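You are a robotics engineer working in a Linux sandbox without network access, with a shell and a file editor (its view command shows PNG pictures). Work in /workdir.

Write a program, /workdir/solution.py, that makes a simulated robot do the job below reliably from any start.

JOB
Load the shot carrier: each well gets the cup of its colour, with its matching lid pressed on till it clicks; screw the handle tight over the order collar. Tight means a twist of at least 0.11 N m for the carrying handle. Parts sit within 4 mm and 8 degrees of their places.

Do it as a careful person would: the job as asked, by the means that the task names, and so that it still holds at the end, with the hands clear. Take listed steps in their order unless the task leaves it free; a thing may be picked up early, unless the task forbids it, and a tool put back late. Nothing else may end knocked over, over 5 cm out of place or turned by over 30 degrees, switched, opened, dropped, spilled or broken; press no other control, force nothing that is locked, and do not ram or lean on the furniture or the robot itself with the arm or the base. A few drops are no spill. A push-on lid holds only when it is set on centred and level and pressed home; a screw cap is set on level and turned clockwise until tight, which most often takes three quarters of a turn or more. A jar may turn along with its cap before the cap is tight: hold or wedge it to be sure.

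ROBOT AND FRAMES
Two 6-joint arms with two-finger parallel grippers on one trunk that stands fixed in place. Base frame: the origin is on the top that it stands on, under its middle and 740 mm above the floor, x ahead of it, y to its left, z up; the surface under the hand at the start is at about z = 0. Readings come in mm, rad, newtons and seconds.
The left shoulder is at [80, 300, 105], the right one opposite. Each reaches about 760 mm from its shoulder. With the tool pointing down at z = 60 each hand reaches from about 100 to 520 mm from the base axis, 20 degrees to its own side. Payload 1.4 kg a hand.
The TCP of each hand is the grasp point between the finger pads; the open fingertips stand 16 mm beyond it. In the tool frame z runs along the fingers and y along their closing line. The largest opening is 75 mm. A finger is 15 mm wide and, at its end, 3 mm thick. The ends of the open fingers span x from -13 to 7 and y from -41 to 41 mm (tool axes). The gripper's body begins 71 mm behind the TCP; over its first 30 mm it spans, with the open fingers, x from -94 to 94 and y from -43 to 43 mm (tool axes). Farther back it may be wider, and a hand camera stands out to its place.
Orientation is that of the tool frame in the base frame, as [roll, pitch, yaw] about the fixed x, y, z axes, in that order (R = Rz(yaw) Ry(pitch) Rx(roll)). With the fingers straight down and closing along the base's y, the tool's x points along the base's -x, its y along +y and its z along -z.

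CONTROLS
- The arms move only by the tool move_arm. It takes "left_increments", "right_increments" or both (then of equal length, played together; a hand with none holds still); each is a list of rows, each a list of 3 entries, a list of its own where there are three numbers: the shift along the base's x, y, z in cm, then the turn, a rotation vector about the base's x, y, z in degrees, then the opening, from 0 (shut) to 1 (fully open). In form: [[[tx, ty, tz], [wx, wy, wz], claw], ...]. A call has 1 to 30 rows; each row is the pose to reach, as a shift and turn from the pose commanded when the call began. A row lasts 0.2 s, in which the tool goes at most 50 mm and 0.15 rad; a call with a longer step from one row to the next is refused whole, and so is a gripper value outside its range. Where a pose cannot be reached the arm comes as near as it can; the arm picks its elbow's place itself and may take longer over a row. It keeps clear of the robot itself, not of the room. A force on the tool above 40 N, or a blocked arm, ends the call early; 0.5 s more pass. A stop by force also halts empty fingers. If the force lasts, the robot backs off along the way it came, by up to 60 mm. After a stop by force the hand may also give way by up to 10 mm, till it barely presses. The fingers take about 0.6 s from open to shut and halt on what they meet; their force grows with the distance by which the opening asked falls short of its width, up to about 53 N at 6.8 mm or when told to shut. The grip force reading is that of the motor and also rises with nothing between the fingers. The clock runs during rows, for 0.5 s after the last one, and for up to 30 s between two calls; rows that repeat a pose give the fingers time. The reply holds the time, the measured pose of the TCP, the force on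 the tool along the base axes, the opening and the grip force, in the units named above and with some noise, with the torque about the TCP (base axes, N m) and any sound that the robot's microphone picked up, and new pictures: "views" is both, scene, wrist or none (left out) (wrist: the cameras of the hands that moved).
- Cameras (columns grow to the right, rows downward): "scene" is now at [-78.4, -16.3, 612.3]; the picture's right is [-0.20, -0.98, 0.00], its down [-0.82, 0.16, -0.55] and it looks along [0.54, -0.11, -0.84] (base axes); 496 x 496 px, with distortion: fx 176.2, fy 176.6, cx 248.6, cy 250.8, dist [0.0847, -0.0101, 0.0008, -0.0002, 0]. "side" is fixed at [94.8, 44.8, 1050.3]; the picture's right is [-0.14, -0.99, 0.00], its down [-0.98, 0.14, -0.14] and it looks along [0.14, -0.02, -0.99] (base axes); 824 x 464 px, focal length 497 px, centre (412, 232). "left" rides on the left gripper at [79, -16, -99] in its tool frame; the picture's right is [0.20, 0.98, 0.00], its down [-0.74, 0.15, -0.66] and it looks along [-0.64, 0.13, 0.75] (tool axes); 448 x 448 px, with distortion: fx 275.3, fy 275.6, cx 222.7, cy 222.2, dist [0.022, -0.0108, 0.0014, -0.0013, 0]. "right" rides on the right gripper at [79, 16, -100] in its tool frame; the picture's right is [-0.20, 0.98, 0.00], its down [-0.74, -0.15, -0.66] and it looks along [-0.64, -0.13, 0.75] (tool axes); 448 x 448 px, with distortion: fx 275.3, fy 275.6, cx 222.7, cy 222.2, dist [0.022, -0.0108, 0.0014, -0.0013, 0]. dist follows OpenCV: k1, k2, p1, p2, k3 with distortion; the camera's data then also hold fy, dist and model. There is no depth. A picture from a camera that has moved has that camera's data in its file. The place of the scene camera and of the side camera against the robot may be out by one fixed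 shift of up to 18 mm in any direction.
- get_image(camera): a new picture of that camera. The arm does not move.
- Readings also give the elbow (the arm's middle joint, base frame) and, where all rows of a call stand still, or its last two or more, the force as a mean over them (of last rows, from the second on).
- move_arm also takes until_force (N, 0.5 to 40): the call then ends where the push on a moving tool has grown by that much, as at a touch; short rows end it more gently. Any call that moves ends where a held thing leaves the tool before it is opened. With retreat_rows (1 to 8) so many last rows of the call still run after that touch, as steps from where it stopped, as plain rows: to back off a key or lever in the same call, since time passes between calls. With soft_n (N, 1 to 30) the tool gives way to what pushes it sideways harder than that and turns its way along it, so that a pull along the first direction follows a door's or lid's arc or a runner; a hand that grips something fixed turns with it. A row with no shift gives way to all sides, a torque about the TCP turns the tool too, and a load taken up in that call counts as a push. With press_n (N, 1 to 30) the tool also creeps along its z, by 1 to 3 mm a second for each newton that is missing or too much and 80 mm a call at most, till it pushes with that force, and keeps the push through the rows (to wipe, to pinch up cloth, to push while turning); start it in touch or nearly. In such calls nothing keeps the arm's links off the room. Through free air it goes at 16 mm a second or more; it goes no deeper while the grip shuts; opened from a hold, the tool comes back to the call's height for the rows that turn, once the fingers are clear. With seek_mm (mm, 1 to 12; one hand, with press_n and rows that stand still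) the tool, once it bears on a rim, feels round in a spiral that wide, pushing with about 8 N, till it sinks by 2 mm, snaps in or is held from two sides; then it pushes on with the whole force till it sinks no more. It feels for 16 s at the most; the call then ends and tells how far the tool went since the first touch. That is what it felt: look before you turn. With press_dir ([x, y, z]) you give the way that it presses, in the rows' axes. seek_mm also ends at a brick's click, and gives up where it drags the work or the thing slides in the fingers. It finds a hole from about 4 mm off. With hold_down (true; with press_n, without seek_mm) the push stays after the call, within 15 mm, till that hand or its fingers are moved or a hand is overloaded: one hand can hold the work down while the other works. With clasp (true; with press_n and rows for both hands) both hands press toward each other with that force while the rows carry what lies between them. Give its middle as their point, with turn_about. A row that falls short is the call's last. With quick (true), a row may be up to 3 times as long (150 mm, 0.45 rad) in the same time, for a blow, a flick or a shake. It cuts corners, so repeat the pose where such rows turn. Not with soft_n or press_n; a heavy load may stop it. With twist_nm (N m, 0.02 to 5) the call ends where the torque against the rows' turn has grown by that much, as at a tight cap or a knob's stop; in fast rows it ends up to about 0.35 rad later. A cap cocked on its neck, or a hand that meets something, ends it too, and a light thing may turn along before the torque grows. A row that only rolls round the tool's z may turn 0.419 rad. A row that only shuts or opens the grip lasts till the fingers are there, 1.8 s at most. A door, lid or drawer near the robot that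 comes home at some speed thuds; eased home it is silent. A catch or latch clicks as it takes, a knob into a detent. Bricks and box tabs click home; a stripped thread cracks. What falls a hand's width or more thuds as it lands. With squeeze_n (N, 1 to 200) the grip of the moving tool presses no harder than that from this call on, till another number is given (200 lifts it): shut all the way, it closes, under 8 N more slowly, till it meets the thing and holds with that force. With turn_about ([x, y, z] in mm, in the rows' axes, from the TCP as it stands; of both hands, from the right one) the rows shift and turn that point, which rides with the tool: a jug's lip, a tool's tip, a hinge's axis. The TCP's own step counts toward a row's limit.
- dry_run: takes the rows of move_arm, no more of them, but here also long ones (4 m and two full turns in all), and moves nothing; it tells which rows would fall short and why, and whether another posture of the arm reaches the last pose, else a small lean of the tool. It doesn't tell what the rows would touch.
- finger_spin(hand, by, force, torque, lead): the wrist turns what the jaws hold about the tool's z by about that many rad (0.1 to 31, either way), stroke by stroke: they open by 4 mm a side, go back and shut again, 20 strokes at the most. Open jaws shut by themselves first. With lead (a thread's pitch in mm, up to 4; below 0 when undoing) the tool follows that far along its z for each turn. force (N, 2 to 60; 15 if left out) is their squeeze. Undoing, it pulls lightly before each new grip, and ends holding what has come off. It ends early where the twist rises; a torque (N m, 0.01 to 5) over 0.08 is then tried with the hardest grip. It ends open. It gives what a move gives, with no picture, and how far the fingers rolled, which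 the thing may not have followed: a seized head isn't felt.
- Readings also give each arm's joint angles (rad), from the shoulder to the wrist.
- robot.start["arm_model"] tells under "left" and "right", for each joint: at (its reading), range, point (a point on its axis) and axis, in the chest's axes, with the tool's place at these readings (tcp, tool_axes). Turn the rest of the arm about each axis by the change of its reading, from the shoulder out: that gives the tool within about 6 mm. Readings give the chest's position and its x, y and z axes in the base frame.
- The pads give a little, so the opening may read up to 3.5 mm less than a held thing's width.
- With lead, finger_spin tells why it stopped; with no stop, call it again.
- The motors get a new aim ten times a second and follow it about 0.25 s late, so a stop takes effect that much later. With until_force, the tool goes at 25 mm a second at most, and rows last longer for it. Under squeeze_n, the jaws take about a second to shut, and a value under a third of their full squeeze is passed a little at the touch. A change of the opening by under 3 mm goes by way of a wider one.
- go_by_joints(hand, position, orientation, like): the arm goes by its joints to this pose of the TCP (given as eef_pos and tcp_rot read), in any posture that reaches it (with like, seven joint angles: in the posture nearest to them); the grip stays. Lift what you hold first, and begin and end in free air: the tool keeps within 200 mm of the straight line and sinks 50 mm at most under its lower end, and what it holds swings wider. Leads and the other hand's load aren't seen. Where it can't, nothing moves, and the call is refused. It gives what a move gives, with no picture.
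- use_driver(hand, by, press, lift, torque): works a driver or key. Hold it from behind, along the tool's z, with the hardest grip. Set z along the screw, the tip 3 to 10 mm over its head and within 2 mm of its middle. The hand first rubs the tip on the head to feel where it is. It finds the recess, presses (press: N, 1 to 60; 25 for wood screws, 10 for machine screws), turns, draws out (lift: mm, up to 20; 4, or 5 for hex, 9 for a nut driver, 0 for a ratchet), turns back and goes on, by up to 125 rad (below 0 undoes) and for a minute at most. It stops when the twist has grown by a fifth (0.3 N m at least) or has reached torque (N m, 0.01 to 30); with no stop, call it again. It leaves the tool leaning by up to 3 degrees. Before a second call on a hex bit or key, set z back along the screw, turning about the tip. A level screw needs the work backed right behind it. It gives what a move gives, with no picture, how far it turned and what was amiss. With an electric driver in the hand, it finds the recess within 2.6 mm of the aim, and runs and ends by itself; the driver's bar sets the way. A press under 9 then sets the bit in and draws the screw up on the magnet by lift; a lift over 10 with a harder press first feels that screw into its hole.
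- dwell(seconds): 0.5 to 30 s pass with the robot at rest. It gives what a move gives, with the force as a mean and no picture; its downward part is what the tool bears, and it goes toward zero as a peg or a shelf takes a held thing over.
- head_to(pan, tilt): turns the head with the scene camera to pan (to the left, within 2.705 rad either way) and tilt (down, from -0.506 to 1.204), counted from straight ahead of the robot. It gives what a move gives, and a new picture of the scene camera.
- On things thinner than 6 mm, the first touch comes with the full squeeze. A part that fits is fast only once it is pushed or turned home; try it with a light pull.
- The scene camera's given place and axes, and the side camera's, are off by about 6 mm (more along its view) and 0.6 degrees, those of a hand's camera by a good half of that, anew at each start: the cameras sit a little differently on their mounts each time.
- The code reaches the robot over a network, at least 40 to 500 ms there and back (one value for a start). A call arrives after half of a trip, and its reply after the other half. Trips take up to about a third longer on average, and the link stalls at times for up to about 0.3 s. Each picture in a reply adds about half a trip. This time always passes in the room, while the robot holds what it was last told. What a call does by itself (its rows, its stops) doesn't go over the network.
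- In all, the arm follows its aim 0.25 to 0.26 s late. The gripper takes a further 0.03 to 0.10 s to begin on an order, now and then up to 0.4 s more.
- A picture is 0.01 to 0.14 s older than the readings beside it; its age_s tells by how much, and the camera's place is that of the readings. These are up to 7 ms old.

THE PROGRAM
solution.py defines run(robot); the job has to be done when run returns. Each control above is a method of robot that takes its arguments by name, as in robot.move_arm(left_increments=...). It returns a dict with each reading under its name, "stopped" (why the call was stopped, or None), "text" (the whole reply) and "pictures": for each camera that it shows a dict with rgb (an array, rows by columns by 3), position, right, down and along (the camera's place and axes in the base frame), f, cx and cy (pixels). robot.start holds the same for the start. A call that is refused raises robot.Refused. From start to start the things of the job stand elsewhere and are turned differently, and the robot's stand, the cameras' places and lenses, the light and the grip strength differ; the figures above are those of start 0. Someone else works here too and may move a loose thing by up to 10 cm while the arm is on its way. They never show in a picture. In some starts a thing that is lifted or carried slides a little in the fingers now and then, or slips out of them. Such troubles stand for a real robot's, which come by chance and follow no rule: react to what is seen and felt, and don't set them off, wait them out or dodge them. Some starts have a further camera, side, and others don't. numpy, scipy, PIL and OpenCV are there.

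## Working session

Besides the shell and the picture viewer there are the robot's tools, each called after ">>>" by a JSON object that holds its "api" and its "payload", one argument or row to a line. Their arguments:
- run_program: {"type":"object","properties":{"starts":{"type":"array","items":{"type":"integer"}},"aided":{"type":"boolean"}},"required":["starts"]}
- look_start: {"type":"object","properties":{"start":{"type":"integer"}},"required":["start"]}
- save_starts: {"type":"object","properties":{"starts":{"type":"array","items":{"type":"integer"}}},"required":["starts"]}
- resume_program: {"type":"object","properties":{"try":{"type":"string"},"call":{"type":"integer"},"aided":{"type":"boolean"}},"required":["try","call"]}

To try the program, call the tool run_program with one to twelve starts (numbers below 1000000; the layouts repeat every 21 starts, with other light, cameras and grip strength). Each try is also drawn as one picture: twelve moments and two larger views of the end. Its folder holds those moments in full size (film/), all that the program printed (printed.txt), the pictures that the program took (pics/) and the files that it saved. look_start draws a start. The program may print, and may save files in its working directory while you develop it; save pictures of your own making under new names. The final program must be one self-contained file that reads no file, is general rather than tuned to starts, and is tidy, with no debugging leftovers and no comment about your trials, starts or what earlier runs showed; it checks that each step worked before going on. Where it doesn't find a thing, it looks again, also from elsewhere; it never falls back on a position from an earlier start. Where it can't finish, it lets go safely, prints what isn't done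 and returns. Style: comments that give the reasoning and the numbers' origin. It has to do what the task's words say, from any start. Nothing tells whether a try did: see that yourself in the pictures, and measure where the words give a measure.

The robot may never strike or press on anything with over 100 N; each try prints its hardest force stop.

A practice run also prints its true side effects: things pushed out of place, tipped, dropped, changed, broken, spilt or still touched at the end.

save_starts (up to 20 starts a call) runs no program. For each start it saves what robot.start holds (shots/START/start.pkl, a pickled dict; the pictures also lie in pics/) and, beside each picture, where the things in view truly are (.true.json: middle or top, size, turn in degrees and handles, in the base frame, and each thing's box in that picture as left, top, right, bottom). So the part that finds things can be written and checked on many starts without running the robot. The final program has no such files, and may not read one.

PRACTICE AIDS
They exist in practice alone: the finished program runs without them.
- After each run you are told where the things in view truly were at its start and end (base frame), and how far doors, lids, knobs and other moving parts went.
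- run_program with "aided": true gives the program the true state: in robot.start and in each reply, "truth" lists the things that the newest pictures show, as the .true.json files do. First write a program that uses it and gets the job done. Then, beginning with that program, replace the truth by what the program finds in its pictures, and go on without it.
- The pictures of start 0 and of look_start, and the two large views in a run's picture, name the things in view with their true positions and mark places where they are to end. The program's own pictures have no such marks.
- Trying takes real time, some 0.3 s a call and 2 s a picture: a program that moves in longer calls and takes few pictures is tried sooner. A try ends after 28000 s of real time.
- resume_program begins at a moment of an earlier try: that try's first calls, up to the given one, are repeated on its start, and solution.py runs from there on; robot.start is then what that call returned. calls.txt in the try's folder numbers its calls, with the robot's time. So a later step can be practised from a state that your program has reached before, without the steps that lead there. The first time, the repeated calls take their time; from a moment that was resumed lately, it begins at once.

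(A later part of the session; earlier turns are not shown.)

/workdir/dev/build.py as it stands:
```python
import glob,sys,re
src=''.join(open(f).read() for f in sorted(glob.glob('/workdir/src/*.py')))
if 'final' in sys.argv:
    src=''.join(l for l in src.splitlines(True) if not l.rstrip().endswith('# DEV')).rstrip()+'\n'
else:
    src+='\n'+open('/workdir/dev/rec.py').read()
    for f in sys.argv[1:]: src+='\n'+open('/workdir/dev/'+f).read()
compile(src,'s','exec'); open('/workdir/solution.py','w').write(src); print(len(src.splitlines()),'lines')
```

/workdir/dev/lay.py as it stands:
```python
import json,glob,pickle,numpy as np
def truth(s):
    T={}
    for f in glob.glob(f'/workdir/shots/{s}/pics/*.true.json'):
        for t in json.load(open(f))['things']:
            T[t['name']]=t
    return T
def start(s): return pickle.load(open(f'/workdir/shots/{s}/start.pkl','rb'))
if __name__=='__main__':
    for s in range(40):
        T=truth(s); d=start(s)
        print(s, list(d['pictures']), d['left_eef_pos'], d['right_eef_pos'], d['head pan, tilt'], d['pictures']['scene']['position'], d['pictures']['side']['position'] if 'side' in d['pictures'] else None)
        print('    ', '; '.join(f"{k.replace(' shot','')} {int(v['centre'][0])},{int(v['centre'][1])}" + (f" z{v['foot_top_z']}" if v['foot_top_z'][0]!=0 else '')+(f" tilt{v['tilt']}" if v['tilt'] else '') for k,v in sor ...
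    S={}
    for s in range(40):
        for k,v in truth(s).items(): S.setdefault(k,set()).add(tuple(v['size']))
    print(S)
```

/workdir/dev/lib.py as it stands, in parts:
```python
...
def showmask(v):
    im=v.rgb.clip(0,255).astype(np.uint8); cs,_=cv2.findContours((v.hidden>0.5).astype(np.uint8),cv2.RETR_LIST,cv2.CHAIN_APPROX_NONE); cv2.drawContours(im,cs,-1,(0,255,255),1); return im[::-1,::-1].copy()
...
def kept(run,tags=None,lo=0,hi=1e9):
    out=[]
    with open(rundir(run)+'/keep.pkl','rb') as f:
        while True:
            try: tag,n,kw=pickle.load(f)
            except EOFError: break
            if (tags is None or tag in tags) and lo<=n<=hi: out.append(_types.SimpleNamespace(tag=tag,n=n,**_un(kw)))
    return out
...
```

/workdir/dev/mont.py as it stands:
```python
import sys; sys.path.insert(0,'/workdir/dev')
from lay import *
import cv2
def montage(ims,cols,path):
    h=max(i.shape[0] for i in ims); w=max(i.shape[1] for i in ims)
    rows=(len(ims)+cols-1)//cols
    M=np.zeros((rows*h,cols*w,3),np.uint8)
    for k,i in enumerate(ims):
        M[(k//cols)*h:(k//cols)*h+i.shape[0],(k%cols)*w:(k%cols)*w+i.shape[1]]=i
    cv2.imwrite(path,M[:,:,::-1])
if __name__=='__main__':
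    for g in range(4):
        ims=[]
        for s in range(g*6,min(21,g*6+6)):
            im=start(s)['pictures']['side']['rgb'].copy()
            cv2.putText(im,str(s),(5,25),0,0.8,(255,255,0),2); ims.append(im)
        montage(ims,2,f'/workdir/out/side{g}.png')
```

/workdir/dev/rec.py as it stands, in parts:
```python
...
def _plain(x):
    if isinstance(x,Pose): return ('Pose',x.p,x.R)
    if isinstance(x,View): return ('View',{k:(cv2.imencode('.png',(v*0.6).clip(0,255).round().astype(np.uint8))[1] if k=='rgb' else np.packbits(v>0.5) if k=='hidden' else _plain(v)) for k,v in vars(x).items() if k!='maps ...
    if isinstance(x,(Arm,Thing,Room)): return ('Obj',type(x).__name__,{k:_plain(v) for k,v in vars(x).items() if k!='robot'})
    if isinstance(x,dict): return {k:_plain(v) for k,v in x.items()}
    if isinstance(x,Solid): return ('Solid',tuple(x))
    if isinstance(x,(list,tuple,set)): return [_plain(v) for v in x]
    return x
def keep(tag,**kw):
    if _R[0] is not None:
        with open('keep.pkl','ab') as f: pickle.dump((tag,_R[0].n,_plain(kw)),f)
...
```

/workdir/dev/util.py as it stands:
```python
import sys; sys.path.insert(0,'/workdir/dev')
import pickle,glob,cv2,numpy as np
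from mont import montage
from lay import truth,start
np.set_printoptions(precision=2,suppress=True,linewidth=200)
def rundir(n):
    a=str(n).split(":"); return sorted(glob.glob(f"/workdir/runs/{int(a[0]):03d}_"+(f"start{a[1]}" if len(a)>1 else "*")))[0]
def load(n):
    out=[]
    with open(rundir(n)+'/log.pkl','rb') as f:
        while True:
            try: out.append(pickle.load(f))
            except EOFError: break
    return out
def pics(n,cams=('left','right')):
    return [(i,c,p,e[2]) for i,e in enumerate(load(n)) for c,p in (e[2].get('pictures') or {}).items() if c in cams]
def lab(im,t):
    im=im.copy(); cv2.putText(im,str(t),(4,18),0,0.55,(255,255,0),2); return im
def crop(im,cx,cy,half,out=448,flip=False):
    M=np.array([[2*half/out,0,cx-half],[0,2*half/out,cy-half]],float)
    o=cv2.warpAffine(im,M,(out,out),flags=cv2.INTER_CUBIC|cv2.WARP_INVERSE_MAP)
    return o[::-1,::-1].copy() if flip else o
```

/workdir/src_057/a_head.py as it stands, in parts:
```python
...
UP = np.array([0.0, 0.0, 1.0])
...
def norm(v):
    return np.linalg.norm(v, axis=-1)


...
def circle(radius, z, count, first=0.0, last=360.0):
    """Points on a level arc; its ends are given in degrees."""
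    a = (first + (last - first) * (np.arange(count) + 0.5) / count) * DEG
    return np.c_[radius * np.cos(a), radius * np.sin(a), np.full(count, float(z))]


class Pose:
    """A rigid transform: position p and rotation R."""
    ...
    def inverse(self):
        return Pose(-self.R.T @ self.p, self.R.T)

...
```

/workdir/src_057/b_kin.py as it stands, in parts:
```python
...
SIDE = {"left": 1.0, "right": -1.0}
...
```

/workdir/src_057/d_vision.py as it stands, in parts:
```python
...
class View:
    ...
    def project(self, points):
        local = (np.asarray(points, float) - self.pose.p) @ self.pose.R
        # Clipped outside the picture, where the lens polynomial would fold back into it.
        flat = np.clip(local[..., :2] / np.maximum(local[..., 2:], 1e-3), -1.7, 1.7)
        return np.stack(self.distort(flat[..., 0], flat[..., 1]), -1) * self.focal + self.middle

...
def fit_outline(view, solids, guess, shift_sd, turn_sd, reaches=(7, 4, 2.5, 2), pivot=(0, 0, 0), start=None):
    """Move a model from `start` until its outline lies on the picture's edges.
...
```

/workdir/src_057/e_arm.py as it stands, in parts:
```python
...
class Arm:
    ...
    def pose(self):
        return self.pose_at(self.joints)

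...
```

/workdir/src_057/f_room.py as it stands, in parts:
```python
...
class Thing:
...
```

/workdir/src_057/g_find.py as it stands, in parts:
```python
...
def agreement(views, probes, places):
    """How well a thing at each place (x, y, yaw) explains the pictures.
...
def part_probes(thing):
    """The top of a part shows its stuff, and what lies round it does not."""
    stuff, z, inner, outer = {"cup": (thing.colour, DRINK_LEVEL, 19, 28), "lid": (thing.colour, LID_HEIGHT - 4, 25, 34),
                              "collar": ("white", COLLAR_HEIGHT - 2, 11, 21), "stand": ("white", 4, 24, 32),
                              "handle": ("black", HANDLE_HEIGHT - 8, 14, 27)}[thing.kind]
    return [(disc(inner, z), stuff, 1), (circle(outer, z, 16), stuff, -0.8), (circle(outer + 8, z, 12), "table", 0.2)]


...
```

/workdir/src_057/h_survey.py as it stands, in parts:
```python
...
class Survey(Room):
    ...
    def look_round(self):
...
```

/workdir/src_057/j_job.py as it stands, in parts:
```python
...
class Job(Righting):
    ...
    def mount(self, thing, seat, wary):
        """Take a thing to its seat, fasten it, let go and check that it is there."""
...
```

>>> {"api": "run_program", "payload": {
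  "starts": [3036,3037,3038,3039,3040,3041,3042,3043,3044,3045,3046,3047]
}}

```text
start 3036: the program ran to its end; ended at 932 s after 409 calls; force stops 0; side effects: none; picture: runs/057_start3036/film.png
truly, at the start (base frame, mm): shot carrier middle [325.0, -108.0, 25.0], turned 178.0 degrees; green shot cup middle [412.0, 89.0, 26.0], turned -117.0 degrees; yellow shot cup middle [90.0, -63.0, 26.0], turned -27.0 degrees; red shot cup middle [146.0, 157.0, 26.0], turned -168.0 degrees; order collar middle [460.0, -175.0, 10.0], turned -156.0 degrees; green shot lid middle [247.0, -425.0, 6.0], turned 130.0 degrees; yellow shot lid middle [418.0, -422.0, 6.0], turned -115.0 degrees; red shot lid middle [135.0, -180.0, 6.0], turned -169.0 degrees; carrying handle middle [252.0, 74.0, 52.0], turned 53.0 degrees; blue shot cup middle [370.0, 230.0, 26.0], turned -90.0 degrees; blue shot lid middle [350.0, -330.0, 6.0], turned -90.0 degrees; leaflet middle [609.0, -40.0, 133.0], turned -90.0 degrees
truly, at the end (base frame, mm): shot carrier middle [324.0, -107.0, 25.0], turned 176.0 degrees; green shot cup middle [282.0, -80.0, 42.0], turned -148.0 degrees; yellow shot cup middle [319.0, -156.0, 42.0], turned -136.0 degrees; red shot cup middle [368.0, -86.0, 42.0], turned 124.0 degrees; order collar middle [324.0, -107.0, 26.0], turned -149.0 degrees; green shot lid middle [282.0, -80.0, 66.0], turned -127.0 degrees; yellow shot lid middle [319.0, -156.0, 66.0], turned -67.0 degrees; red shot lid middle [368.0, -86.0, 66.0], turned -158.0 degrees; carrying handle middle [324.0, -107.0, 88.0], turned 65.0 degrees; blue shot lid middle [350.0, -330.0, 6.0], turned -90.0 degrees; blue shot cup middle [370.0, 230.0, 26.0], turned -90.0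 degrees
The carrier is loaded: each lid clicked, and the handle took 0.28 N m.

start 3037: the program ran to its end; ended at 966 s after 433 calls; force stops 0; side effects: none; picture: runs/057_start3037/film.png
truly, at the start (base frame, mm): shot carrier middle [389.0, 24.0, 25.0], turned 162.0 degrees; green shot cup middle [357.0, -234.0, 26.0], turned -170.0 degrees; yellow shot cup middle [295.0, 348.0, 26.0], turned 10.0 degrees; red shot cup middle [210.0, 78.0, 26.0], turned 108.0 degrees; order collar middle [577.0, -325.0, 10.0], turned 112.0 degrees; green shot lid middle [243.0, -296.0, 6.0], turned 108.0 degrees; yellow shot lid middle [162.0, -11.0, 6.0], turned 123.0 degrees; red shot lid middle [323.0, -420.0, 6.0], turned 6.0 degrees; carrying handle middle [218.0, -193.0, 52.0], turned -37.0 degrees; blue shot lid middle [400.0, -330.0, 6.0], turned -90.0 degrees; blue shot cup middle [420.0, 230.0, 26.0], turned -90.0 degrees; leaflet middle [649.0, 7.0, 133.0], turned -88.0 degrees
truly, at the end (base frame, mm): shot carrier middle [389.0, 24.0, 25.0], turned 162.0 degrees; green shot cup middle [355.0, 60.0, 42.0], turned 178.0 degrees; yellow shot cup middle [373.0, -22.0, 42.0], turned -46.0 degrees; red shot cup middle [437.0, 34.0, 42.0], turned 127.0 degrees; order collar middle [389.0, 24.0, 26.0], turned -152.0 degrees; green shot lid middle [355.0, 60.0, 66.0], turned -172.0 degrees; yellow shot lid middle [373.0, -22.0, 66.0], turned 94.0 degrees; red shot lid middle [437.0, 34.0, 66.0], turned 72.0 degrees; carrying handle middle [389.0, 24.0, 88.0], turned 24.0 degrees; blue shot lid middle [400.0, -330.0, 6.0], turned -90.0 degrees; blue shot cup middle [420.0, 230.0, 26.0], turned -90.0 degrees
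Trouble with the green cup: the green cup is not where it was.
The carrier is loaded: each lid clicked, and the handle took 0.31 N m.

start 3038: the program ran to its end; ended at 1088 s after 432 calls; force stops 0; side effects: none; picture: runs/057_start3038/film.png
truly, at the start (base frame, mm): shot carrier middle [455.0, -6.0, 25.0], turned 5.0 degrees; green shot cup middle [217.0, -61.0, 26.0], turned -24.0 degrees; yellow shot cup middle [200.0, 232.0, 26.0], turned 21.0 degrees; red shot cup middle [202.0, 65.0, 26.0], turned 62.0 degrees; order collar middle [307.0, -26.0, 10.0], turned -6.0 degrees; green shot lid middle [310.0, 168.0, 6.0], turned -31.0 degrees; yellow shot lid middle [304.0, -160.0, 6.0], turned 93.0 degrees; red shot lid middle [241.0, -283.0, 6.0], turned -160.0 degrees; carrying handle middle [398.0, -175.0, 52.0], turned -138.0 degrees; blue shot cup middle [420.0, 280.0, 26.0], turned -90.0 degrees; blue shot lid middle [400.0, -280.0, 6.0], turned -90.0 degrees; leaflet middle [659.0, 10.0, 133.0], turned -90.0 degrees
truly, at the end (base frame, mm): shot carrier middle [455.0, -6.0, 25.0], turned 5.0 degrees; green shot cup middle [499.0, -28.0, 42.0], turned -53.0 degrees; yellow shot cup middle [450.0, 44.0, 42.0], turned -22.0 degrees; red shot cup middle [413.0, -35.0, 42.0], turned 28.0 degrees; order collar middle [455.0, -5.0, 26.0], turned -9.0 degrees; green shot lid middle [499.0, -28.0, 66.0], turned -69.0 degrees; yellow shot lid middle [450.0, 44.0, 66.0], turned 114.0 degrees; red shot lid middle [413.0, -35.0, 66.0], turned -88.0 degrees; carrying handle middle [455.0, -6.0, 88.0], turned -95.0 degrees; blue shot lid middle [400.0, -280.0, 6.0], turned -90.0 degrees; blue shot cup middle [420.0, 280.0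, 26.0], turned -90.0 degrees
The carrier is loaded: each lid clicked, and the handle took 0.28 N m.

start 3039: the program ran to its end; ended at 1121 s after 447 calls; force stops 0; side effects: none; picture: runs/057_start3039/film.png
truly, at the start (base frame, mm): shot carrier middle [417.0, 11.0, 25.0], turned 7.0 degrees; green shot cup middle [278.0, 195.0, 26.0], turned 11.0 degrees; yellow shot cup middle [502.0, 172.0, 26.0], turned -132.0 degrees; red shot cup middle [274.0, 85.0, 26.0], turned 71.0 degrees; order collar middle [422.0, -139.0, 10.0], turned 104.0 degrees; green shot lid middle [302.0, -172.0, 6.0], turned 71.0 degrees; yellow shot lid middle [148.0, 87.0, 6.0], turned -64.0 degrees; red shot lid middle [219.0, -152.0, 6.0], turned 87.0 degrees; carrying handle middle [533.0, -263.0, 52.0], turned 153.0 degrees; blue shot cup middle [420.0, 330.0, 26.0], turned -90.0 degrees; blue shot lid middle [400.0, -230.0, 6.0], turned -90.0 degrees; leaflet middle [666.0, 36.0, 133.0], turned -91.0 degrees
truly, at the end (base frame, mm): shot carrier middle [417.0, 12.0, 25.0], turned 7.0 degrees; green shot cup middle [462.0, -9.0, 42.0], turned -9.0 degrees; yellow shot cup middle [410.0, 62.0, 42.0], turned -159.0 degrees; red shot cup middle [376.0, -19.0, 42.0], turned 51.0 degrees; order collar middle [417.0, 11.0, 26.0], turned 141.0 degrees; green shot lid middle [462.0, -9.0, 66.0], turned 79.0 degrees; yellow shot lid middle [410.0, 62.0, 66.0], turned -29.0 degrees; red shot lid middle [376.0, -19.0, 66.0], turned 95.0 degrees; carrying handle middle [417.0, 12.0, 88.0], turned -152.0 degrees; blue shot cup middle [420.0, 330.0, 26.0], turned -90.0 degrees; blue shot lid middle [400.0, -230.0, 6.0], turned -90.0 degrees
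Trouble with the yellow cup: the yellow cup is not where it was.
The carrier is loaded: each lid clicked, and the handle took 0.32 N m.

start 3040: the program ran to its end; ended at 952 s after 430 calls; force stops 0; side effects: none; picture: runs/057_start3040/film.png
truly, at the start (base frame, mm): shot carrier middle [426.0, -60.0, 25.0], turned 95.0 degrees; green shot cup middle [258.0, 76.0, 26.0], turned -148.0 degrees; yellow shot cup middle [302.0, 283.0, 26.0], turned -102.0 degrees; red shot cup middle [431.0, 84.0, 26.0], turned -125.0 degrees; order collar middle [427.0, -215.0, 10.0], turned -6.0 degrees; green shot lid middle [280.0, -47.0, 6.0], turned 77.0 degrees; yellow shot lid middle [338.0, -230.0, 6.0], turned 126.0 degrees; red shot lid middle [307.0, -343.0, 6.0], turned -42.0 degrees; carrying handle middle [201.0, -62.0, 52.0], turned 160.0 degrees; blue shot cup middle [420.0, 230.0, 26.0], turned -90.0 degrees; blue shot lid middle [400.0, -330.0, 6.0], turned -90.0 degrees; leaflet middle [641.0, -23.0, 133.0], turned -91.0 degrees
truly, at the end (base frame, mm): shot carrier middle [426.0, -60.0, 25.0], turned 95.0 degrees; green shot cup middle [447.0, -16.0, 42.0], turned -155.0 degrees; yellow shot cup middle [376.0, -65.0, 42.0], turned -147.0 degrees; red shot cup middle [455.0, -102.0, 42.0], turned -154.0 degrees; order collar middle [427.0, -60.0, 26.0], turned 34.0 degrees; green shot lid middle [447.0, -16.0, 66.0], turned 135.0 degrees; yellow shot lid middle [376.0, -65.0, 66.0], turned 148.0 degrees; red shot lid middle [455.0, -102.0, 66.0], turned -5.0 degrees; carrying handle middle [426.0, -60.0, 88.0], turned 163.0 degrees; blue shot lid middle [400.0, -330.0, 6.0], turned -90.0 degrees; blue shot cup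 middle [420.0, 230.0, 26.0], turned -90.0 degrees
The carrier is loaded: each lid clicked, and the handle took 0.33 N m.

start 3041: the program ran to its end; ended at 1130 s after 439 calls; force stops 0; side effects: none; picture: runs/057_start3041/film.png
truly, at the start (base frame, mm): shot carrier middle [226.0, -123.0, 25.0], turned 139.0 degrees; green shot cup middle [344.0, 59.0, 26.0], turned 166.0 degrees; yellow shot cup middle [274.0, 314.0, 26.0], turned -11.0 degrees; red shot cup middle [481.0, 80.0, 26.0], turned -26.0 degrees; order collar middle [410.0, -126.0, 10.0], turned 132.0 degrees; green shot lid middle [500.0, -248.0, 6.0], turned -3.0 degrees; yellow shot lid middle [484.0, -77.0, 6.0], turned 176.0 degrees; red shot lid middle [313.0, -355.0, 6.0], turned -163.0 degrees; carrying handle middle [490.0, -341.0, 52.0], turned 35.0 degrees; blue shot cup middle [420.0, 280.0, 26.0], turned -90.0 degrees; blue shot lid middle [400.0, -280.0, 6.0], turned -90.0 degrees; leaflet middle [659.0, 10.0, 133.0], turned -90.0 degrees
truly, at the end (base frame, mm): shot carrier middle [226.0, -122.0, 25.0], turned 139.0 degrees; green shot cup middle [210.0, -75.0, 42.0], turned 168.0 degrees; yellow shot cup middle [193.0, -160.0, 42.0], turned -97.0 degrees; red shot cup middle [275.0, -133.0, 42.0], turned -60.0 degrees; order collar middle [227.0, -122.0, 26.0], turned 135.0 degrees; green shot lid middle [210.0, -75.0, 66.0], turned -3.0 degrees; yellow shot lid middle [193.0, -160.0, 66.0], turned 175.0 degrees; red shot lid middle [275.0, -133.0, 66.0], turned -112.0 degrees; carrying handle middle [226.0, -122.0, 88.0], turned 119.0 degrees; blue shot lid middle [400.0, -280.0, 6.0], turned -90.0 degrees; blue shot cup middle [420.0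, 280.0, 26.0], turned -90.0 degrees
Trouble with the handle: the handle has slid to the fingertips.
The carrier is loaded: each lid clicked, and the handle took 0.32 N m.

start 3042: the program ran to its end; ended at 1115 s after 462 calls; force stops 0; side effects: none; picture: runs/057_start3042/film.png
truly, at the start (base frame, mm): shot carrier middle [395.0, 199.0, 25.0], turned 87.0 degrees; green shot cup middle [135.0, 96.0, 26.0], turned 178.0 degrees; yellow shot cup middle [219.0, 293.0, 26.0], turned 83.0 degrees; red shot cup middle [162.0, 375.0, 26.0], turned -114.0 degrees; order collar middle [343.0, 72.0, 10.0], turned 139.0 degrees; green shot lid middle [216.0, 201.0, 6.0], turned -32.0 degrees; yellow shot lid middle [597.0, -171.0, 6.0], turned -43.0 degrees; red shot lid middle [161.0, -115.0, 6.0], turned -156.0 degrees; carrying handle middle [395.0, -231.0, 52.0], turned 22.0 degrees; blue shot cup middle [420.0, 430.0, 26.0], turned -90.0 degrees; blue shot lid middle [400.0, -130.0, 6.0], turned -90.0 degrees; leaflet middle [631.0, 125.0, 133.0], turned -84.0 degrees
truly, at the end (base frame, mm): shot carrier middle [395.0, 199.0, 25.0], turned 87.0 degrees; green shot cup middle [421.0, 241.0, 42.0], turned -127.0 degrees; yellow shot cup middle [344.0, 201.0, 42.0], turned 25.0 degrees; red shot cup middle [417.0, 154.0, 42.0], turned 141.0 degrees; order collar middle [395.0, 199.0, 26.0], turned 152.0 degrees; green shot lid middle [421.0, 241.0, 66.0], turned -48.0 degrees; yellow shot lid middle [344.0, 201.0, 66.0], turned -26.0 degrees; red shot lid middle [417.0, 154.0, 66.0], turned -100.0 degrees; carrying handle middle [395.0, 199.0, 88.0], turned 138.0 degrees; blue shot cup middle [420.0, 430.0, 26.0], turned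 -90.0 degrees; blue shot lid middle [400.0, -130.0, 6.0], turned -90.0 degrees
The carrier is loaded: each lid clicked, and the handle took 0.34 N m.

start 3043: the program ran to its end; ended at 1139 s after 485 calls; force stops 0; side effects: none; picture: runs/057_start3043/film.png
truly, at the start (base frame, mm): shot carrier middle [417.0, -34.0, 25.0], turned -121.0 degrees; green shot cup middle [203.0, 267.0, 26.0], turned -63.0 degrees; yellow shot cup middle [305.0, 368.0, 26.0], turned 69.0 degrees; red shot cup middle [495.0, 173.0, 26.0], turned 69.0 degrees; order collar middle [517.0, -206.0, 10.0], turned -76.0 degrees; green shot lid middle [188.0, 125.0, 6.0], turned 39.0 degrees; yellow shot lid middle [275.0, -227.0, 6.0], turned 151.0 degrees; red shot lid middle [246.0, -17.0, 6.0], turned -86.0 degrees; carrying handle middle [484.0, -328.0, 52.0], turned -114.0 degrees; blue shot cup middle [420.0, 330.0, 26.0], turned -90.0 degrees; blue shot lid middle [400.0, -230.0, 6.0], turned -90.0 degrees; leaflet middle [655.0, 80.0, 133.0], turned -89.0 degrees
truly, at the end (base frame, mm): shot carrier middle [417.0, -34.0, 25.0], turned -121.0 degrees; green shot cup middle [373.0, -59.0, 42.0], turned -139.0 degrees; yellow shot cup middle [459.0, -60.0, 42.0], turned -19.0 degrees; red shot cup middle [417.0, 15.0, 42.0], turned 46.0 degrees; order collar middle [418.0, -34.0, 26.0], turned -81.0 degrees; green shot lid middle [373.0, -59.0, 66.0], turned 4.0 degrees; yellow shot lid middle [459.0, -60.0, 66.0], turned 153.0 degrees; red shot lid middle [417.0, 15.0, 66.0], turned -66.0 degrees; carrying handle middle [417.0, -34.0, 88.0], turned -44.0 degrees; blue shot cup middle [420.0, 330.0, 26.0], turned -90.0 degrees; blue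 shot lid middle [400.0, -230.0, 6.0], turned -90.0 degrees
Trouble with the yellow lid: the yellow lid is not where it was.
The carrier is loaded: each lid clicked, and the handle took 0.29 N m.

start 3044: the program ran to its end; ended at 1092 s after 437 calls; force stops 0; side effects: none; picture: runs/057_start3044/film.png
truly, at the start (base frame, mm): shot carrier middle [340.0, -49.0, 25.0], turned 162.0 degrees; green shot cup middle [206.0, 273.0, 26.0], turned -6.0 degrees; yellow shot cup middle [377.0, 224.0, 26.0], turned -19.0 degrees; red shot cup middle [506.0, -78.0, 26.0], turned 17.0 degrees; order collar middle [182.0, 29.0, 10.0], turned 170.0 degrees; green shot lid middle [495.0, -194.0, 6.0], turned -157.0 degrees; yellow shot lid middle [319.0, -212.0, 6.0], turned -6.0 degrees; red shot lid middle [206.0, -251.0, 6.0], turned 119.0 degrees; carrying handle middle [488.0, 216.0, 52.0], turned -138.0 degrees; blue shot cup middle [420.0, 330.0, 26.0], turned -90.0 degrees; blue shot lid middle [400.0, -230.0, 6.0], turned -90.0 degrees; leaflet middle [659.0, 60.0, 133.0], turned -90.0 degrees
truly, at the end (base frame, mm): shot carrier middle [343.0, -47.0, 25.0], turned 158.0 degrees; green shot cup middle [311.0, -9.0, 42.0], turned -93.0 degrees; yellow shot cup middle [324.0, -94.0, 42.0], turned -65.0 degrees; red shot cup middle [391.0, -41.0, 42.0], turned -6.0 degrees; order collar middle [343.0, -48.0, 26.0], turned 163.0 degrees; green shot lid middle [311.0, -9.0, 66.0], turned -176.0 degrees; yellow shot lid middle [324.0, -94.0, 66.0], turned 10.0 degrees; red shot lid middle [391.0, -41.0, 66.0], turned 177.0 degrees; carrying handle middle [343.0, -47.0, 88.0], turned -155.0 degrees; blue shot cup middle [420.0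, 330.0, 26.0], turned -90.0 degrees; blue shot lid middle [400.0, -230.0, 6.0], turned -90.0 degrees
The carrier is loaded: each lid clicked, and the handle took 0.27 N m.

start 3045: the program ran to its end; ended at 956 s after 435 calls; force stops 0; side effects: none; picture: runs/057_start3045/film.png
truly, at the start (base frame, mm): shot carrier middle [400.0, -102.0, 25.0], turned -70.0 degrees; green shot cup middle [301.0, 46.0, 26.0], turned 18.0 degrees; yellow shot cup middle [203.0, 221.0, 26.0], turned -10.0 degrees; red shot cup middle [218.0, -145.0, 26.0], turned 55.0 degrees; order collar middle [402.0, -263.0, 10.0], turned -35.0 degrees; green shot lid middle [426.0, -465.0, 6.0], turned -27.0 degrees; yellow shot lid middle [207.0, 45.0, 6.0], turned -46.0 degrees; red shot lid middle [588.0, -286.0, 6.0], turned 3.0 degrees; carrying handle middle [248.0, -291.0, 52.0], turned 93.0 degrees; blue shot cup middle [420.0, 230.0, 26.0], turned -90.0 degrees; blue shot lid middle [400.0, -330.0, 6.0], turned -90.0 degrees; leaflet middle [644.0, 41.0, 133.0], turned -91.0 degrees
truly, at the end (base frame, mm): shot carrier middle [401.0, -102.0, 25.0], turned -71.0 degrees; green shot cup middle [391.0, -152.0, 42.0], turned -13.0 degrees; yellow shot cup middle [447.0, -86.0, 42.0], turned -123.0 degrees; red shot cup middle [362.0, -70.0, 42.0], turned 49.0 degrees; order collar middle [401.0, -102.0, 26.0], turned -33.0 degrees; green shot lid middle [391.0, -152.0, 66.0], turned 18.0 degrees; yellow shot lid middle [447.0, -86.0, 66.0], turned -83.0 degrees; red shot lid middle [362.0, -70.0, 66.0], turned 37.0 degrees; carrying handle middle [401.0, -102.0, 88.0], turned 176.0 degrees; blue shot lid middle [400.0, -330.0, 6.0], turned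 -90.0 degrees; blue shot cup middle [420.0, 230.0, 26.0], turned -90.0 degrees
The carrier is loaded: each lid clicked, and the handle took 0.31 N m.

start 3046: the program ran to its end; ended at 304 s after 125 calls; force stops 0; side effects: none; picture: runs/057_start3046/film.png
truly, at the start (base frame, mm): shot carrier middle [415.0, -53.0, 25.0], turned -169.0 degrees; green shot cup middle [600.0, 57.0, 26.0], turned -107.0 degrees; yellow shot cup middle [767.0, 37.0, 26.0], turned -104.0 degrees; red shot cup middle [511.0, -194.0, 26.0], turned -122.0 degrees; order collar middle [309.0, -210.0, 10.0], turned 114.0 degrees; green shot lid middle [255.0, 5.0, 6.0], turned -146.0 degrees; yellow shot lid middle [276.0, 154.0, 6.0], turned -166.0 degrees; red shot lid middle [76.0, -123.0, 6.0], turned -44.0 degrees; carrying handle middle [87.0, -160.0, 52.0], turned 127.0 degrees; leaflet middle [444.0, -357.0, 133.0], turned -180.0 degrees; blue shot lid middle [170.0, -100.0, 6.0], turned 180.0 degrees; blue shot cup middle [730.0, -120.0, 26.0], turned 180.0 degrees
truly, at the end (base frame, mm): shot carrier middle [415.0, -53.0, 25.0], turned -169.0 degrees; green shot cup middle [600.0, 57.0, 26.0], turned -107.0 degrees; yellow shot cup middle [767.0, 37.0, 26.0], turned -104.0 degrees; red shot cup middle [511.0, -194.0, 26.0], turned -122.0 degrees; order collar middle [309.0, -210.0, 10.0], turned 114.0 degrees; green shot lid middle [255.0, 5.0, 6.0], turned -146.0 degrees; yellow shot lid middle [276.0, 154.0, 6.0], turned -166.0 degrees; red shot lid middle [76.0, -123.0, 6.0], turned -44.0 degrees; carrying handle middle [87.0, -160.0, 52.0], turned 127.0 degrees; leaflet middle [444.0, -357.0, 133.0], turned -180.0 degrees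; blue shot lid middle [170.0, -100.0, 6.0], turned 180.0 degrees
Stopped: the handle is nowhere to be seen.  Not loaded: collar, red cup, green cup, yellow cup, red lid, green lid, yellow lid, handle.

start 3047: the program ran to its end; ended at 1196 s after 442 calls; force stops 0; side effects: none; picture: runs/057_start3047/film.png
truly, at the start (base frame, mm): shot carrier middle [402.0, -62.0, 25.0], turned -76.0 degrees; green shot cup middle [183.0, -126.0, 26.0], turned 92.0 degrees; yellow shot cup middle [398.0, 135.0, 26.0], turned 12.0 degrees; red shot cup middle [336.0, 215.0, 26.0], turned -108.0 degrees; order collar middle [413.0, -248.0, 10.0], turned -150.0 degrees; green shot lid middle [274.0, 133.0, 6.0], turned -95.0 degrees; yellow shot lid middle [226.0, -233.0, 6.0], turned -86.0 degrees; red shot lid middle [254.0, -338.0, 6.0], turned 111.0 degrees; carrying handle middle [143.0, -219.0, 52.0], turned -147.0 degrees; blue shot cup middle [420.0, 230.0, 26.0], turned -90.0 degrees; blue shot lid middle [400.0, -330.0, 6.0], turned -90.0 degrees; leaflet middle [630.0, 2.0, 133.0], turned -89.0 degrees
truly, at the end (base frame, mm): shot carrier middle [402.0, -61.0, 25.0], turned -76.0 degrees; green shot cup middle [387.0, -110.0, 42.0], turned 76.0 degrees; yellow shot cup middle [450.0, -50.0, 42.0], turned -4.0 degrees; red shot cup middle [367.0, -26.0, 42.0], turned -138.0 degrees; order collar middle [403.0, -62.0, 26.0], turned -94.0 degrees; green shot lid middle [387.0, -110.0, 66.0], turned -129.0 degrees; yellow shot lid middle [450.0, -50.0, 66.0], turned -14.0 degrees; red shot lid middle [367.0, -26.0, 66.0], turned 124.0 degrees; carrying handle middle [402.0, -61.0, 88.0], turned -88.0 degrees; blue shot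 lid middle [400.0, -330.0, 6.0], turned -90.0 degrees; blue shot cup middle [420.0, 230.0, 26.0], turned -90.0 degrees
Trouble with the handle: the handle has slid to the fingertips.
The carrier is loaded: each lid clicked, and the handle took 0.28 N m.
```

```bash
cd /workdir/dev && python3 build.py; cat rec.py | head -80; sed -n 40,80p lib.py
```

```text
2122 lines
import pickle, time as _time, types as _types, traceback as _tb, builtins as _b
np.set_printoptions(precision=2,suppress=True,linewidth=200)
_R=[None]
class Rec:
    """records every call (development only)"""
    def __init__(s,robot):
        s._r=robot; s.start=robot.start; s.Refused=robot.Refused; s.n=0; s.t=0; s.truth={}; _R[0]=s
        s._f=open('log.pkl','wb'); s._put(('start',{},robot.start,None)); s.tag=None
    def _put(s,x):
        r=dict(x[2])
        if x[0]!='start': r['pictures']={c:{k:(cv2.imencode('.jpg',v,[1,97])[1] if k=='rgb' else v) for k,v in p.items()} for c,p in (r.get('pictures') or {}).items()}
        pickle.dump((x[0],x[1],r,x[3]),s._f); s._f.flush()
    def __getattr__(s,name):
        fn=getattr(s._r,name)
        def call(**kw):
            r=fn(**kw); s.n+=1; s.t=r.get('t',s.t); s._put((name,kw,r,s.tag))
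            for t in r.get('truth') or []: s.truth[t['name']]=t
            odd={k:v for k,v in r.items() if v and not any(w in k for w in ('text','eef_pos','tcp_rot','_force','wrist_torque','grip_width','joint','elbow','chest','head pan','truth','pictures','mean force','stops so far')) and k!='t'}
            if odd: log('   !',name,odd)
            return r
        return call
_out=[None]
def log(*a):
    if _R[0] is None: return _b.print(*a) if __import__('os').environ.get('V') else None
    if _out[0] is None: _out[0]=open('out.txt','w')
    _out[0].write(f'[{_R[0].n} {_R[0].t:.0f}s] '+' '.join(f'{x:.2f}' if isinstance(x,(float,np.floating)) else str(x) for x in a)+'\n'); _out[0].flush()
def _plain(x):
    if isinstance(x,Pose): return ('Pose',x.p,x.R)
    if isinstance(x,View): return ('View',{k:(cv2.imencode('.png',(v*0.6).clip(0,255).round().astype(np.uint8))[1] if k=='rgb' else np.packbits(v>0.5) if k=='hidden' else _plain(v)) for k,v in vars(x).items() if k!='maps'})
    if isinstance(x,(Arm,Thing,Room)): return ('Obj',type(x).__name__,{k:_plain(v) for k,v in vars(x).items() if k!='robot'})
    if isinstance(x,dict): return {k:_plain(v) for k,v in x.items()}
    if isinstance(x,Solid): return ('Solid',tuple(x))
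    if isinstance(x,(list,tuple,set)): return [_plain(v) for v in x]
    return x
def keep(tag,**kw):
    if _R[0] is not None:
        with open('keep.pkl','ab') as f: pickle.dump((tag,_R[0].n,_plain(kw)),f)
def true_rel(name):
    T=_R[0].truth; w=name.split(); k=[n for n in T if all(x in n.split() for x in w)]
    if not k or 'shot carrier' not in T: return None
    t,c=T[k[0]],T['shot carrier']
    return dict(at=t['centre'][:2],z=t['foot_top_z'],tilt=t['tilt'],yaw=t['yaw'],carrier=c['centre'][:2]+[c['yaw']])
def true_miss(job,name,p):
    """true foot minus believed foot, both relative to the carrier; and true tilt"""
    t=_R[0] and true_rel(name)
    if not t: return ''
    c=Pose(t['carrier'][:2]+[0],rot_z(t['carrier'][2]*DEG)); a=np.arctan2(*(job.carrier.R@c.R.T)[1::-1,0]); a=wrap(12*a)/12
    q=job.carrier.p+rot_z(a)@(np.r_[t['at'],t['z'][0]]-c.p)
    return f"T{(q-p).round().astype(int)} t{t['tilt']:.0f}"
def true_screw():
    t=_R[0] and true_rel('handle')
    return f"z{t['z'][0]} t{t['tilt']} y{t['yaw']} c{t['carrier']}" if t else ''
if 'run' in globals():
    _run=run
    def run(robot):
        try: _run(robot)
        except Exception as e: log(_tb.format_exc()); _b.print('CRASH',repr(e))
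    with open(rundir(run)+'/keep.pkl','rb') as f:
        while True:
            try: tag,n,kw=pickle.load(f)
            except EOFError: break
            if (tags is None or tag in tags) and lo<=n<=hi: out.append(_types.SimpleNamespace(tag=tag,n=n,**_un(kw)))
    return out
def cached(kind,test=lambda run,tag,n:True):
    for run,tag,n,kw in pickle.load(open(f'/workdir/out/cache_{kind}.pkl','rb')):
        if test(run,tag,n): yield _types.SimpleNamespace(run=run,tag=tag,n=n,**_un(kw))
def sequences(kind,part=0,parts=1):
    cur=[]; i=0
    for k in cached(kind):
        if k.tag=='locate' and k.span==15:
            if cur and i%parts==part: yield cur
            cur=[]; i+=1
        cur.append(k)
    if cur and i%parts==part: yield cur
```

>>> {"api": "run_program", "payload": {
  "starts": [3046],
  "aided": true
}}

```text
start 3046: the program ran to its end; ended at 1262 s after 518 calls; force stops 0; side effects: none; picture: runs/058_start3046/film.png
truly, at the start (base frame, mm): shot carrier middle [415.0, -53.0, 25.0], turned -169.0 degrees; green shot cup middle [600.0, 57.0, 26.0], turned -107.0 degrees; yellow shot cup middle [767.0, 37.0, 26.0], turned -104.0 degrees; red shot cup middle [511.0, -194.0, 26.0], turned -122.0 degrees; order collar middle [309.0, -210.0, 10.0], turned 114.0 degrees; green shot lid middle [255.0, 5.0, 6.0], turned -146.0 degrees; yellow shot lid middle [276.0, 154.0, 6.0], turned -166.0 degrees; red shot lid middle [76.0, -123.0, 6.0], turned -44.0 degrees; carrying handle middle [87.0, -160.0, 52.0], turned 127.0 degrees; leaflet middle [444.0, -357.0, 133.0], turned -180.0 degrees; blue shot lid middle [170.0, -100.0, 6.0], turned 180.0 degrees; blue shot cup middle [730.0, -120.0, 26.0], turned 180.0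 degrees
truly, at the end (base frame, mm): shot carrier middle [414.0, -52.0, 25.0], turned -171.0 degrees; green shot cup middle [367.0, -35.0, 42.0], turned -131.0 degrees; yellow shot cup middle [421.0, -102.0, 42.0], turned -100.0 degrees; red shot cup middle [452.0, -21.0, 42.0], turned -100.0 degrees; order collar middle [414.0, -52.0, 26.0], turned 167.0 degrees; green shot lid middle [367.0, -35.0, 66.0], turned -165.0 degrees; yellow shot lid middle [421.0, -102.0, 66.0], turned 156.0 degrees; red shot lid middle [452.0, -21.0, 66.0], turned -70.0 degrees; carrying handle middle [414.0, -52.0, 88.0], turned 146.0 degrees; leaflet middle [444.0, -357.0, 133.0], turned -180.0 degrees; blue shot lid middle [170.0, -100.0, 6.0], turned 180.0 degrees
The carrier is loaded: each lid clicked, and the handle took 0.28 N m.
```

```bash
cd /workdir/dev && ./o 58 "settle|calibration view" | cut -c1-150 | head -32; head -c 1500 ../runs/057_start3046/calls.txt; ls ../runs/057_start3046/pics | grep png | tr '\n' ' '; cat ../runs/057_start3046/pics/$(ls ../runs/057_start3046/pics | grep json | tail -1); ls /workdir/dev | tr '\n' ' '
```

```text
== /workdir/runs/058_start3046/out.txt
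[3 3s] leaflet [448.25 -260.25 0. ] 1.79
[6 9s] carrier [419.75 -43.5 0. ] 0.79
[28 58s] calibrated left [1.6 0.9 1.5 2.6 1.7 2.3 0.7] [-0.29 0.24 -0.13 -0.73 -0.13 0.13 0.34 -0.65 -0.35 0.22 0.18 -0.57 1.27 0.48 0.08]
[30 59s] carrier [420.25 -42.75 0. ] 0.78
[48 98s] calibrated right [2.8 0.8 1.3 1.3 1. 0.7 1.7] [0.02 0.16 0.16 0.97 -0.51 0.28 -0.55 -0.37 1.17 0.26 -0.13 -0.65 0.7 0.05 0.15]
[50 100s] carrier [419.5 -43.75 0. ] 0.79
[51 100s] found green lid [261. 14. 0.] 1.09 T[-1 1 0] t0
[51 100s] found stand [287. -173. 0.] 0.99 
[51 100s] found collar [314. -202. 0.] 1.02 T[-1 1 0] t0
[51 100s] found blue lid [175. -93. 0.] 0.95 T[0 3 0] t0
[51 100s] found yellow lid [280. 162. 0.] 0.94 T[1 2 0] t0
[51 100s] found red lid [79. -115. 0.] 0.87 T[2 2 0] t0
[51 100s] found green cup [602. 67. 0.] 0.78 T[3 -1 0] t0
[51 100s] found red cup [515. -184. 0.] 0.68 T[0 -1 0] t0
[51 100s] found handle [84. -158. 0.] 0.62 T[8 8 0] t0
[51 100s] found yellow cup [765. 47. 0.] 0.60 T[7 -2 0] t0
[51 100s] found blue cup [730. -108. 0.] 0.58 T[5 -4 0] t0
[58 127s] seek green cup 0 3 [603. 67. 0.] 0.85 T[2 -1 0] t0
[65 146s] seek red cup 0 3 [513. -185. 0.] 0.84 T[2 0 0] t0
[70 162s] seek handle 0 2 [98. -154. 0.] 0.93 T[-6 4 0] t0
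[77 180s] seek yellow cup 0 3 [772. 50. 0.] 0.80 T[0 -5 0] t0
[77 180s] plan collar 55.68 right 15.00 -48.02 51.00 6.77
[80 221s] locate collar 0.89 78 [-0.3 0.4 -0.7] [313.8 -201.3 -0.7] T[0 1 1] t0
[82 226s] locate collar 0.88 77 [0.1 -0.5 0.1] [313.9 -201.8 -0.6] T[0 2 1] t0
[84 230s] locate collar 0.84 74 [0. 0.3 -0.1] [313.9 -201.5 -0.7] T[-1 1 1] t0
[84 230s] grasp miss [0.44 0.76 0.3 ]
[85 233s] gripped 27.00 22.80
[87 236s] grip collar 27.00 0.84 74 [0.5 -0.3 -0.1] [0.3 0.2 -0.1] T[-1 1 0] t0
[89 243s] grip collar 27.00 0.82 73 [-0.1 -0.3 0.2] [0.7 -0.1 -0.2] T[-1 -1 0] t1
[89 243s] carrier 0.96 387 [-0.5 0.9 0.2] [-0. -0.1 0.1]
[89 243s] line up [-1. 2.3 -59.1]
1 1.4 s move_arm
2 2.8 s move_arm
3 2.9 s get_image
4 6.7 s move_arm
5 9.3 s move_arm
6 9.3 s get_image
7 16.1 s move_arm
8 16.9 s move_arm
9 20.9 s move_arm
10 21.7 s move_arm
11 23.3 s move_arm
12 24.1 s move_arm
13 28.5 s move_arm
14 29.3 s move_arm
15 33.7 s move_arm
16 34.5 s move_arm
17 36.4 s move_arm
18 37.1 s move_arm
19 41.4 s move_arm
20 42.2 s move_arm
21 46.3 s move_arm
22 47.1 s move_arm
23 49.8 s move_arm
24 50.5 s move_arm
25 53.2 s move_arm
26 54.0 s move_arm
27 56.6 s move_arm
28 57.4 s move_arm
29 59.1 s move_arm
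30 59.1 s get_image
31 62.5 s move_arm
32 63.3 s move_arm
33 67.2 s move_arm
34 67.9 s move_arm
35 70.1 s move_arm
36 70.9 s move_arm
37 75.1 s move_arm
38 75.9 s move_arm
39 80.3 s move_arm
40 81.1 s move_arm
41 83.8 s move_arm
42 84.5 s move_arm
43 88.2 s move_arm
44 89.0 s move_arm
45 93.1 s move_arm
46 93.9 s move_arm
47 96.5 s move_arm
48 97.3 s move_arm
49 99.8 s move_arm
50 99.8 s get_image
51 100.5 s get_image
52 119.2 s move_arm
53 123.1 s move_arm
54 123.9 s move_arm
55 128.6 s move_arm
56 129.4 s move_arm
57 133.0 s move_arm
58 133.8 s move_arm
59 139.9 s move_arm
60 143.7 s move_arm
61 144.5 s move_arm
62 147.4 s move_arm
63 148.1 s move_arm
64 151.8 s move_arm
65 152.6 s move_arm
66 156.9 s move_arm
67 163.4 s move_arm
68 164.2 s move_arm
69 167.0 s move_arm
70 167.8 s move_arm
71 170.7 s move_arm
72 171.5 s move_arm
73 177.2 s move_arm
74 181.3 s move_arm
75 182.1 s move_arm
76 185.8 s move_arm
77 186.6 s move_arm
78 193.0 s move_arm
000_left.png 000_right.png 000_scene.png 000_side.png 003_scene.png 007_scene.png 010_left.png 012_left.png 015_left.png 018_left.png 021_left.png 023_left.png 026_left.png 028_left.png 031_left.png 034_left.png 036_left.png 039_scene.png 041_right.png 044_right.png 046_right.png 049_right.png 052_right.png 054_right.png 057_right.png 059_right.png 062_right.png 065_scene.png 066_scene.png 070_left.png 073_left.png 075_left.png 079_right.png 082_right.png 084_right.png 088_left.png 091_left.png 093_left.png 097_right.png 099_right.png 104_left.png 106_left.png 108_left.png 110_left.png 114_right.png 116_right.png 119_scene.png 121_right.png 123_right.png 126_right.png 128_right.png 132_right.png 134_right.png 138_left.png 140_left.png 142_left.png 145_left.png 148_right.png 150_right.png 152_scene.png 154_right.png {"position":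 [348.1, -202.4, 298.3], "right": [0.6054, 0.7798, 0.1595], "down": [-0.0084, -0.194, 0.9809], "along": [0.7959, -0.5952, -0.1109], "f": 275.3, "cx": 222.7, "cy": 222.2, "fy": 275.6, "dist": [0.022, -0.0108, 0.0014, -0.0013, 0], "model": "radial", "age_s": 0.015}arm0.py build.py cache.py e.py e1.py e10.py e11.py e12.py e2.py e3.py e4.py e5.py e6.py e7.py e8.py e9.py ed.py embed.py kin.py lay.py lib.py lint.py mock.py mont.py o press.npy rec.py s show.py state.py t1.py t10.py t11.py t12.py t13.py t14.py t15.py t16.py t17.py t18.py t19.py t2.py t20.py t21.py t22.py t23.py t24.py t25.py t26.py t27.py t28.py t29.py t3.py t30.py t31.py t32.py t33.py t34.py t35.py t36.py t37.py t38.py t39.py t4.py t40.py t41.py t42.py t43.py t44.py t45.py t46.py t47.py t48.py t49.py t5.py t50.py t51.py t52.py t53.py t54.py t55.py t56.py t57.py t58.py t59.py t6.py t60.py t61.py t62.py t63.py t64.py t65.py t66.py t7.py t70.py t71.py t72.py t73.py t74.py t75.py t76.py t77.py t78.py t79.py t8.py t80.py t81.py t82.py t83.py t84.py t85.py t86.py t87.py t88.py t89.py t9.py t90.py t91.py t92.py t93.py t94.py t95.py t96.py topple_rigid.py tp util.py vis0.py x1.py x10.py x11.py x12.py x13.py x14.py x2.py x3.py x4.py x5.py x6.py x7.py x8.py x9.py 
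```

```bash
cd /workdir/dev && cat util.py | head -40; cat > replay.py <<'EOF'
from mock import *
import lib,json,glob,os
def pic(f):
    j=json.load(open(f[:-4]+'.json')); j['rgb']=cv2.imread(f)[...,::-1].copy(); j['file']=f; return j
def campose(j): return Pose(j['position'],Rotation.from_matrix(np.column_stack([j['right'],j['down'],j['along']])).as_matrix())
class Replay(Mock):
    def __init__(s,run,n):
        super().__init__(n); s.q=[f for f in sorted(glob.glob(f'/workdir/runs/{run:03d}_start{n}/pics/*.png')) if '/000_' not in f]
        s.mount={h:Pose(s.start[h+'_eef_pos'],Rotation.from_euler('xyz',s.start[h+'_tcp_rot']).as_matrix()).inverse()*campose(s.start['pictures'][h]) for h in SIDE}
    def next(s,cam):
        f=s.q.pop(0); assert cam in f,(cam,f); return pic(f)
    def move_arm(s,**kw):
        r=dict(super().move_arm(**kw))
        if kw.get('views'):
            h=next(h for h in SIDE if h+'_increments' in kw); p=s.next(h); P=campose(p)*s.mount[h].inverse()
            if norm(P.p-r[h+'_eef_pos'])>25: print('DIVERGED',p['file'],P.p,r[h+'_eef_pos'])
            r['pictures']={h:p}; r[h+'_eef_pos']=P.p; r[h+'_tcp_rot']=Rotation.from_matrix(P.R).as_euler('xyz')
        return r
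    def get_image(s,camera): return dict(s.r,pictures={camera:s.next(camera)})
    def head_to(s,**kw): return s.get_image('scene')
if __name__=='__main__':
    run,n=map(int,sys.argv[1:3]); os.environ['V']='1'; K=[]
    lib.keep=lambda tag,**kw:K.append((tag,len(K),lib._plain(kw))); lib.true_rel=lambda n:None
    job=Job(Replay(run,n))
    try: job.look_round()
    except (Failed,AssertionError) as e: print('END',e)
    with open(f'/workdir/runs/{run:03d}_start{n}/keep.pkl','wb') as f:
        for k in K: pickle.dump(k,f)
EOF
```

```text
import sys; sys.path.insert(0,'/workdir/dev')
import pickle,glob,cv2,numpy as np
from mont import montage
from lay import truth,start
np.set_printoptions(precision=2,suppress=True,linewidth=200)
def rundir(n):
    a=str(n).split(":"); return sorted(glob.glob(f"/workdir/runs/{int(a[0]):03d}_"+(f"start{a[1]}" if len(a)>1 else "*")))[0]
def load(n):
    out=[]
    with open(rundir(n)+'/log.pkl','rb') as f:
        while True:
            try: out.append(pickle.load(f))
            except EOFError: break
    return out
def pics(n,cams=('left','right')):
    return [(i,c,p,e[2]) for i,e in enumerate(load(n)) for c,p in (e[2].get('pictures') or {}).items() if c in cams]
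def lab(im,t):
    im=im.copy(); cv2.putText(im,str(t),(4,18),0,0.55,(255,255,0),2); return im
def crop(im,cx,cy,half,out=448,flip=False):
    M=np.array([[2*half/out,0,cx-half],[0,2*half/out,cy-half]],float)
    o=cv2.warpAffine(im,M,(out,out),flags=cv2.INTER_CUBIC|cv2.WARP_INVERSE_MAP)
    return o[::-1,::-1].copy() if flip else o
```

>>> {"api": "save_starts", "payload": {
  "starts": [3046]
}}

```text
shots/3046: start.pkl, pics/000_scene.true.json, pics/000_right.true.json, pics/000_left.true.json, pics/000_side.true.json
```

```bash
cd /workdir/dev && time python3 replay.py 57 3046 2>&1 | grep -v "calibration view" | cut -c1-170
```

```text
leaflet [ 448.25 -260.25    0.  ] 1.782477003056556
carrier [419.75 -43.5    0.  ] 0.8027060360182077
calibrated left [1.3 0.8 1.2 2.5 1.9 2.5 1.1] [ 0.21  0.24 -0.07 -0.81 -0.19  0.19  0.36 -0.61  0.07  0.71  0.45 -0.54  0.33  0.45 -0.47]
carrier [420. -43.   0.] 0.7862210727762431
calibrated right [3.  0.7 1.4 1.8 0.9 0.7 1.7] [-0.27  0.11  0.09  1.06 -0.57  0.37 -0.82 -0.31  1.    0.47 -0.23 -0.57  0.56 -0.24  0.11]
carrier [419.75 -43.5    0.  ] 0.7950533635448664
found green lid [261.  17.   0.] 1.08 
found stand [ 284. -170.    0.] 0.97 
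found collar [ 312. -200.    0.] 0.99 
found yellow lid [285. 164.   0.] 0.93 
found blue lid [174. -90.   0.] 0.93 
found red lid [  78. -114.    0.] 0.83 
found green cup [604.  63.   0.] 0.77 
found red cup [ 513. -185.    0.] 0.67 
found yellow cup [766.  41.   0.] 0.6 
found blue cup [ 730. -113.    0.] 0.59 
found handle [ 267. -257.    0.] 0.5 
seek green cup 0 3 [607.  63.   0.] 0.8423636201769114 
seek red cup 0 3 [ 512. -186.    0.] 0.8439999558031559 
DIVERGED /workdir/runs/057_start3046/pics/088_left.png [475.51  69.06 215.62] [545.3   66.68 175.11]
seek yellow cup 0 3 [776.  41.   0.] 0.796978298574686 
seek handle 0 2 [ 386. -233.    0.] 0.656393252313137 
seek wide [ 893. -461.    0.] 0.4407919570803642 
seek handle 9 0 [ 889. -469.    0.] 0.0 
seek wide [752.  35.   0.] 0.5239791423082352 
END ('left', '/workdir/runs/057_start3046/pics/121_right.png')
real	0m26.327s
user	0m24.595s
sys	0m0.528s
```

```bash
cd /workdir/dev && cat > t97.py <<'EOF'
from lib import *
k=kept('57:3046',['survey'])[0]; h=Thing('handle',None,[92,-150,0]); ims=[]
for i,v in enumerate(k.views):
    px=v.project(h.place+96*UP); z=(h.place+96*UP-v.pose.p)@v.pose.R[:,2]
    if z>0 and (px>0).all() and (px<v.rgb.shape[0]).all():
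        print(i,px.round(),v.pose.p.round(),[round(float(agreement([v],[p],h.place[None])[0]),2) for p in part_probes(h)],fit_outline(v,h.solids,Pose(h.place),(8,8,2),0)[1:3])
        im=showmask(v)[::-1,::-1].copy(); cv2.circle(im,tuple(px.astype(int)),25,(255,0,0),1); ims.append(lab(cv2.resize(im,(448,448)),i))
print(agreement(k.views,part_probes(h),h.place[None]))
cv2.imwrite('/workdir/out/m.png',np.hstack(ims)[...,::-1])
EOF
python3 t97.py
```

```text
7 [ 52. 251.] [ 95. 185. 264.] [0.0, 0.0, 0.0] (np.float64(0.7777777777777778), 28)
20 [284. 299.] [-75. -13. 616.] [0.38, 0.0, 0.15] (np.float64(1.0), 33)
[0.4]
```

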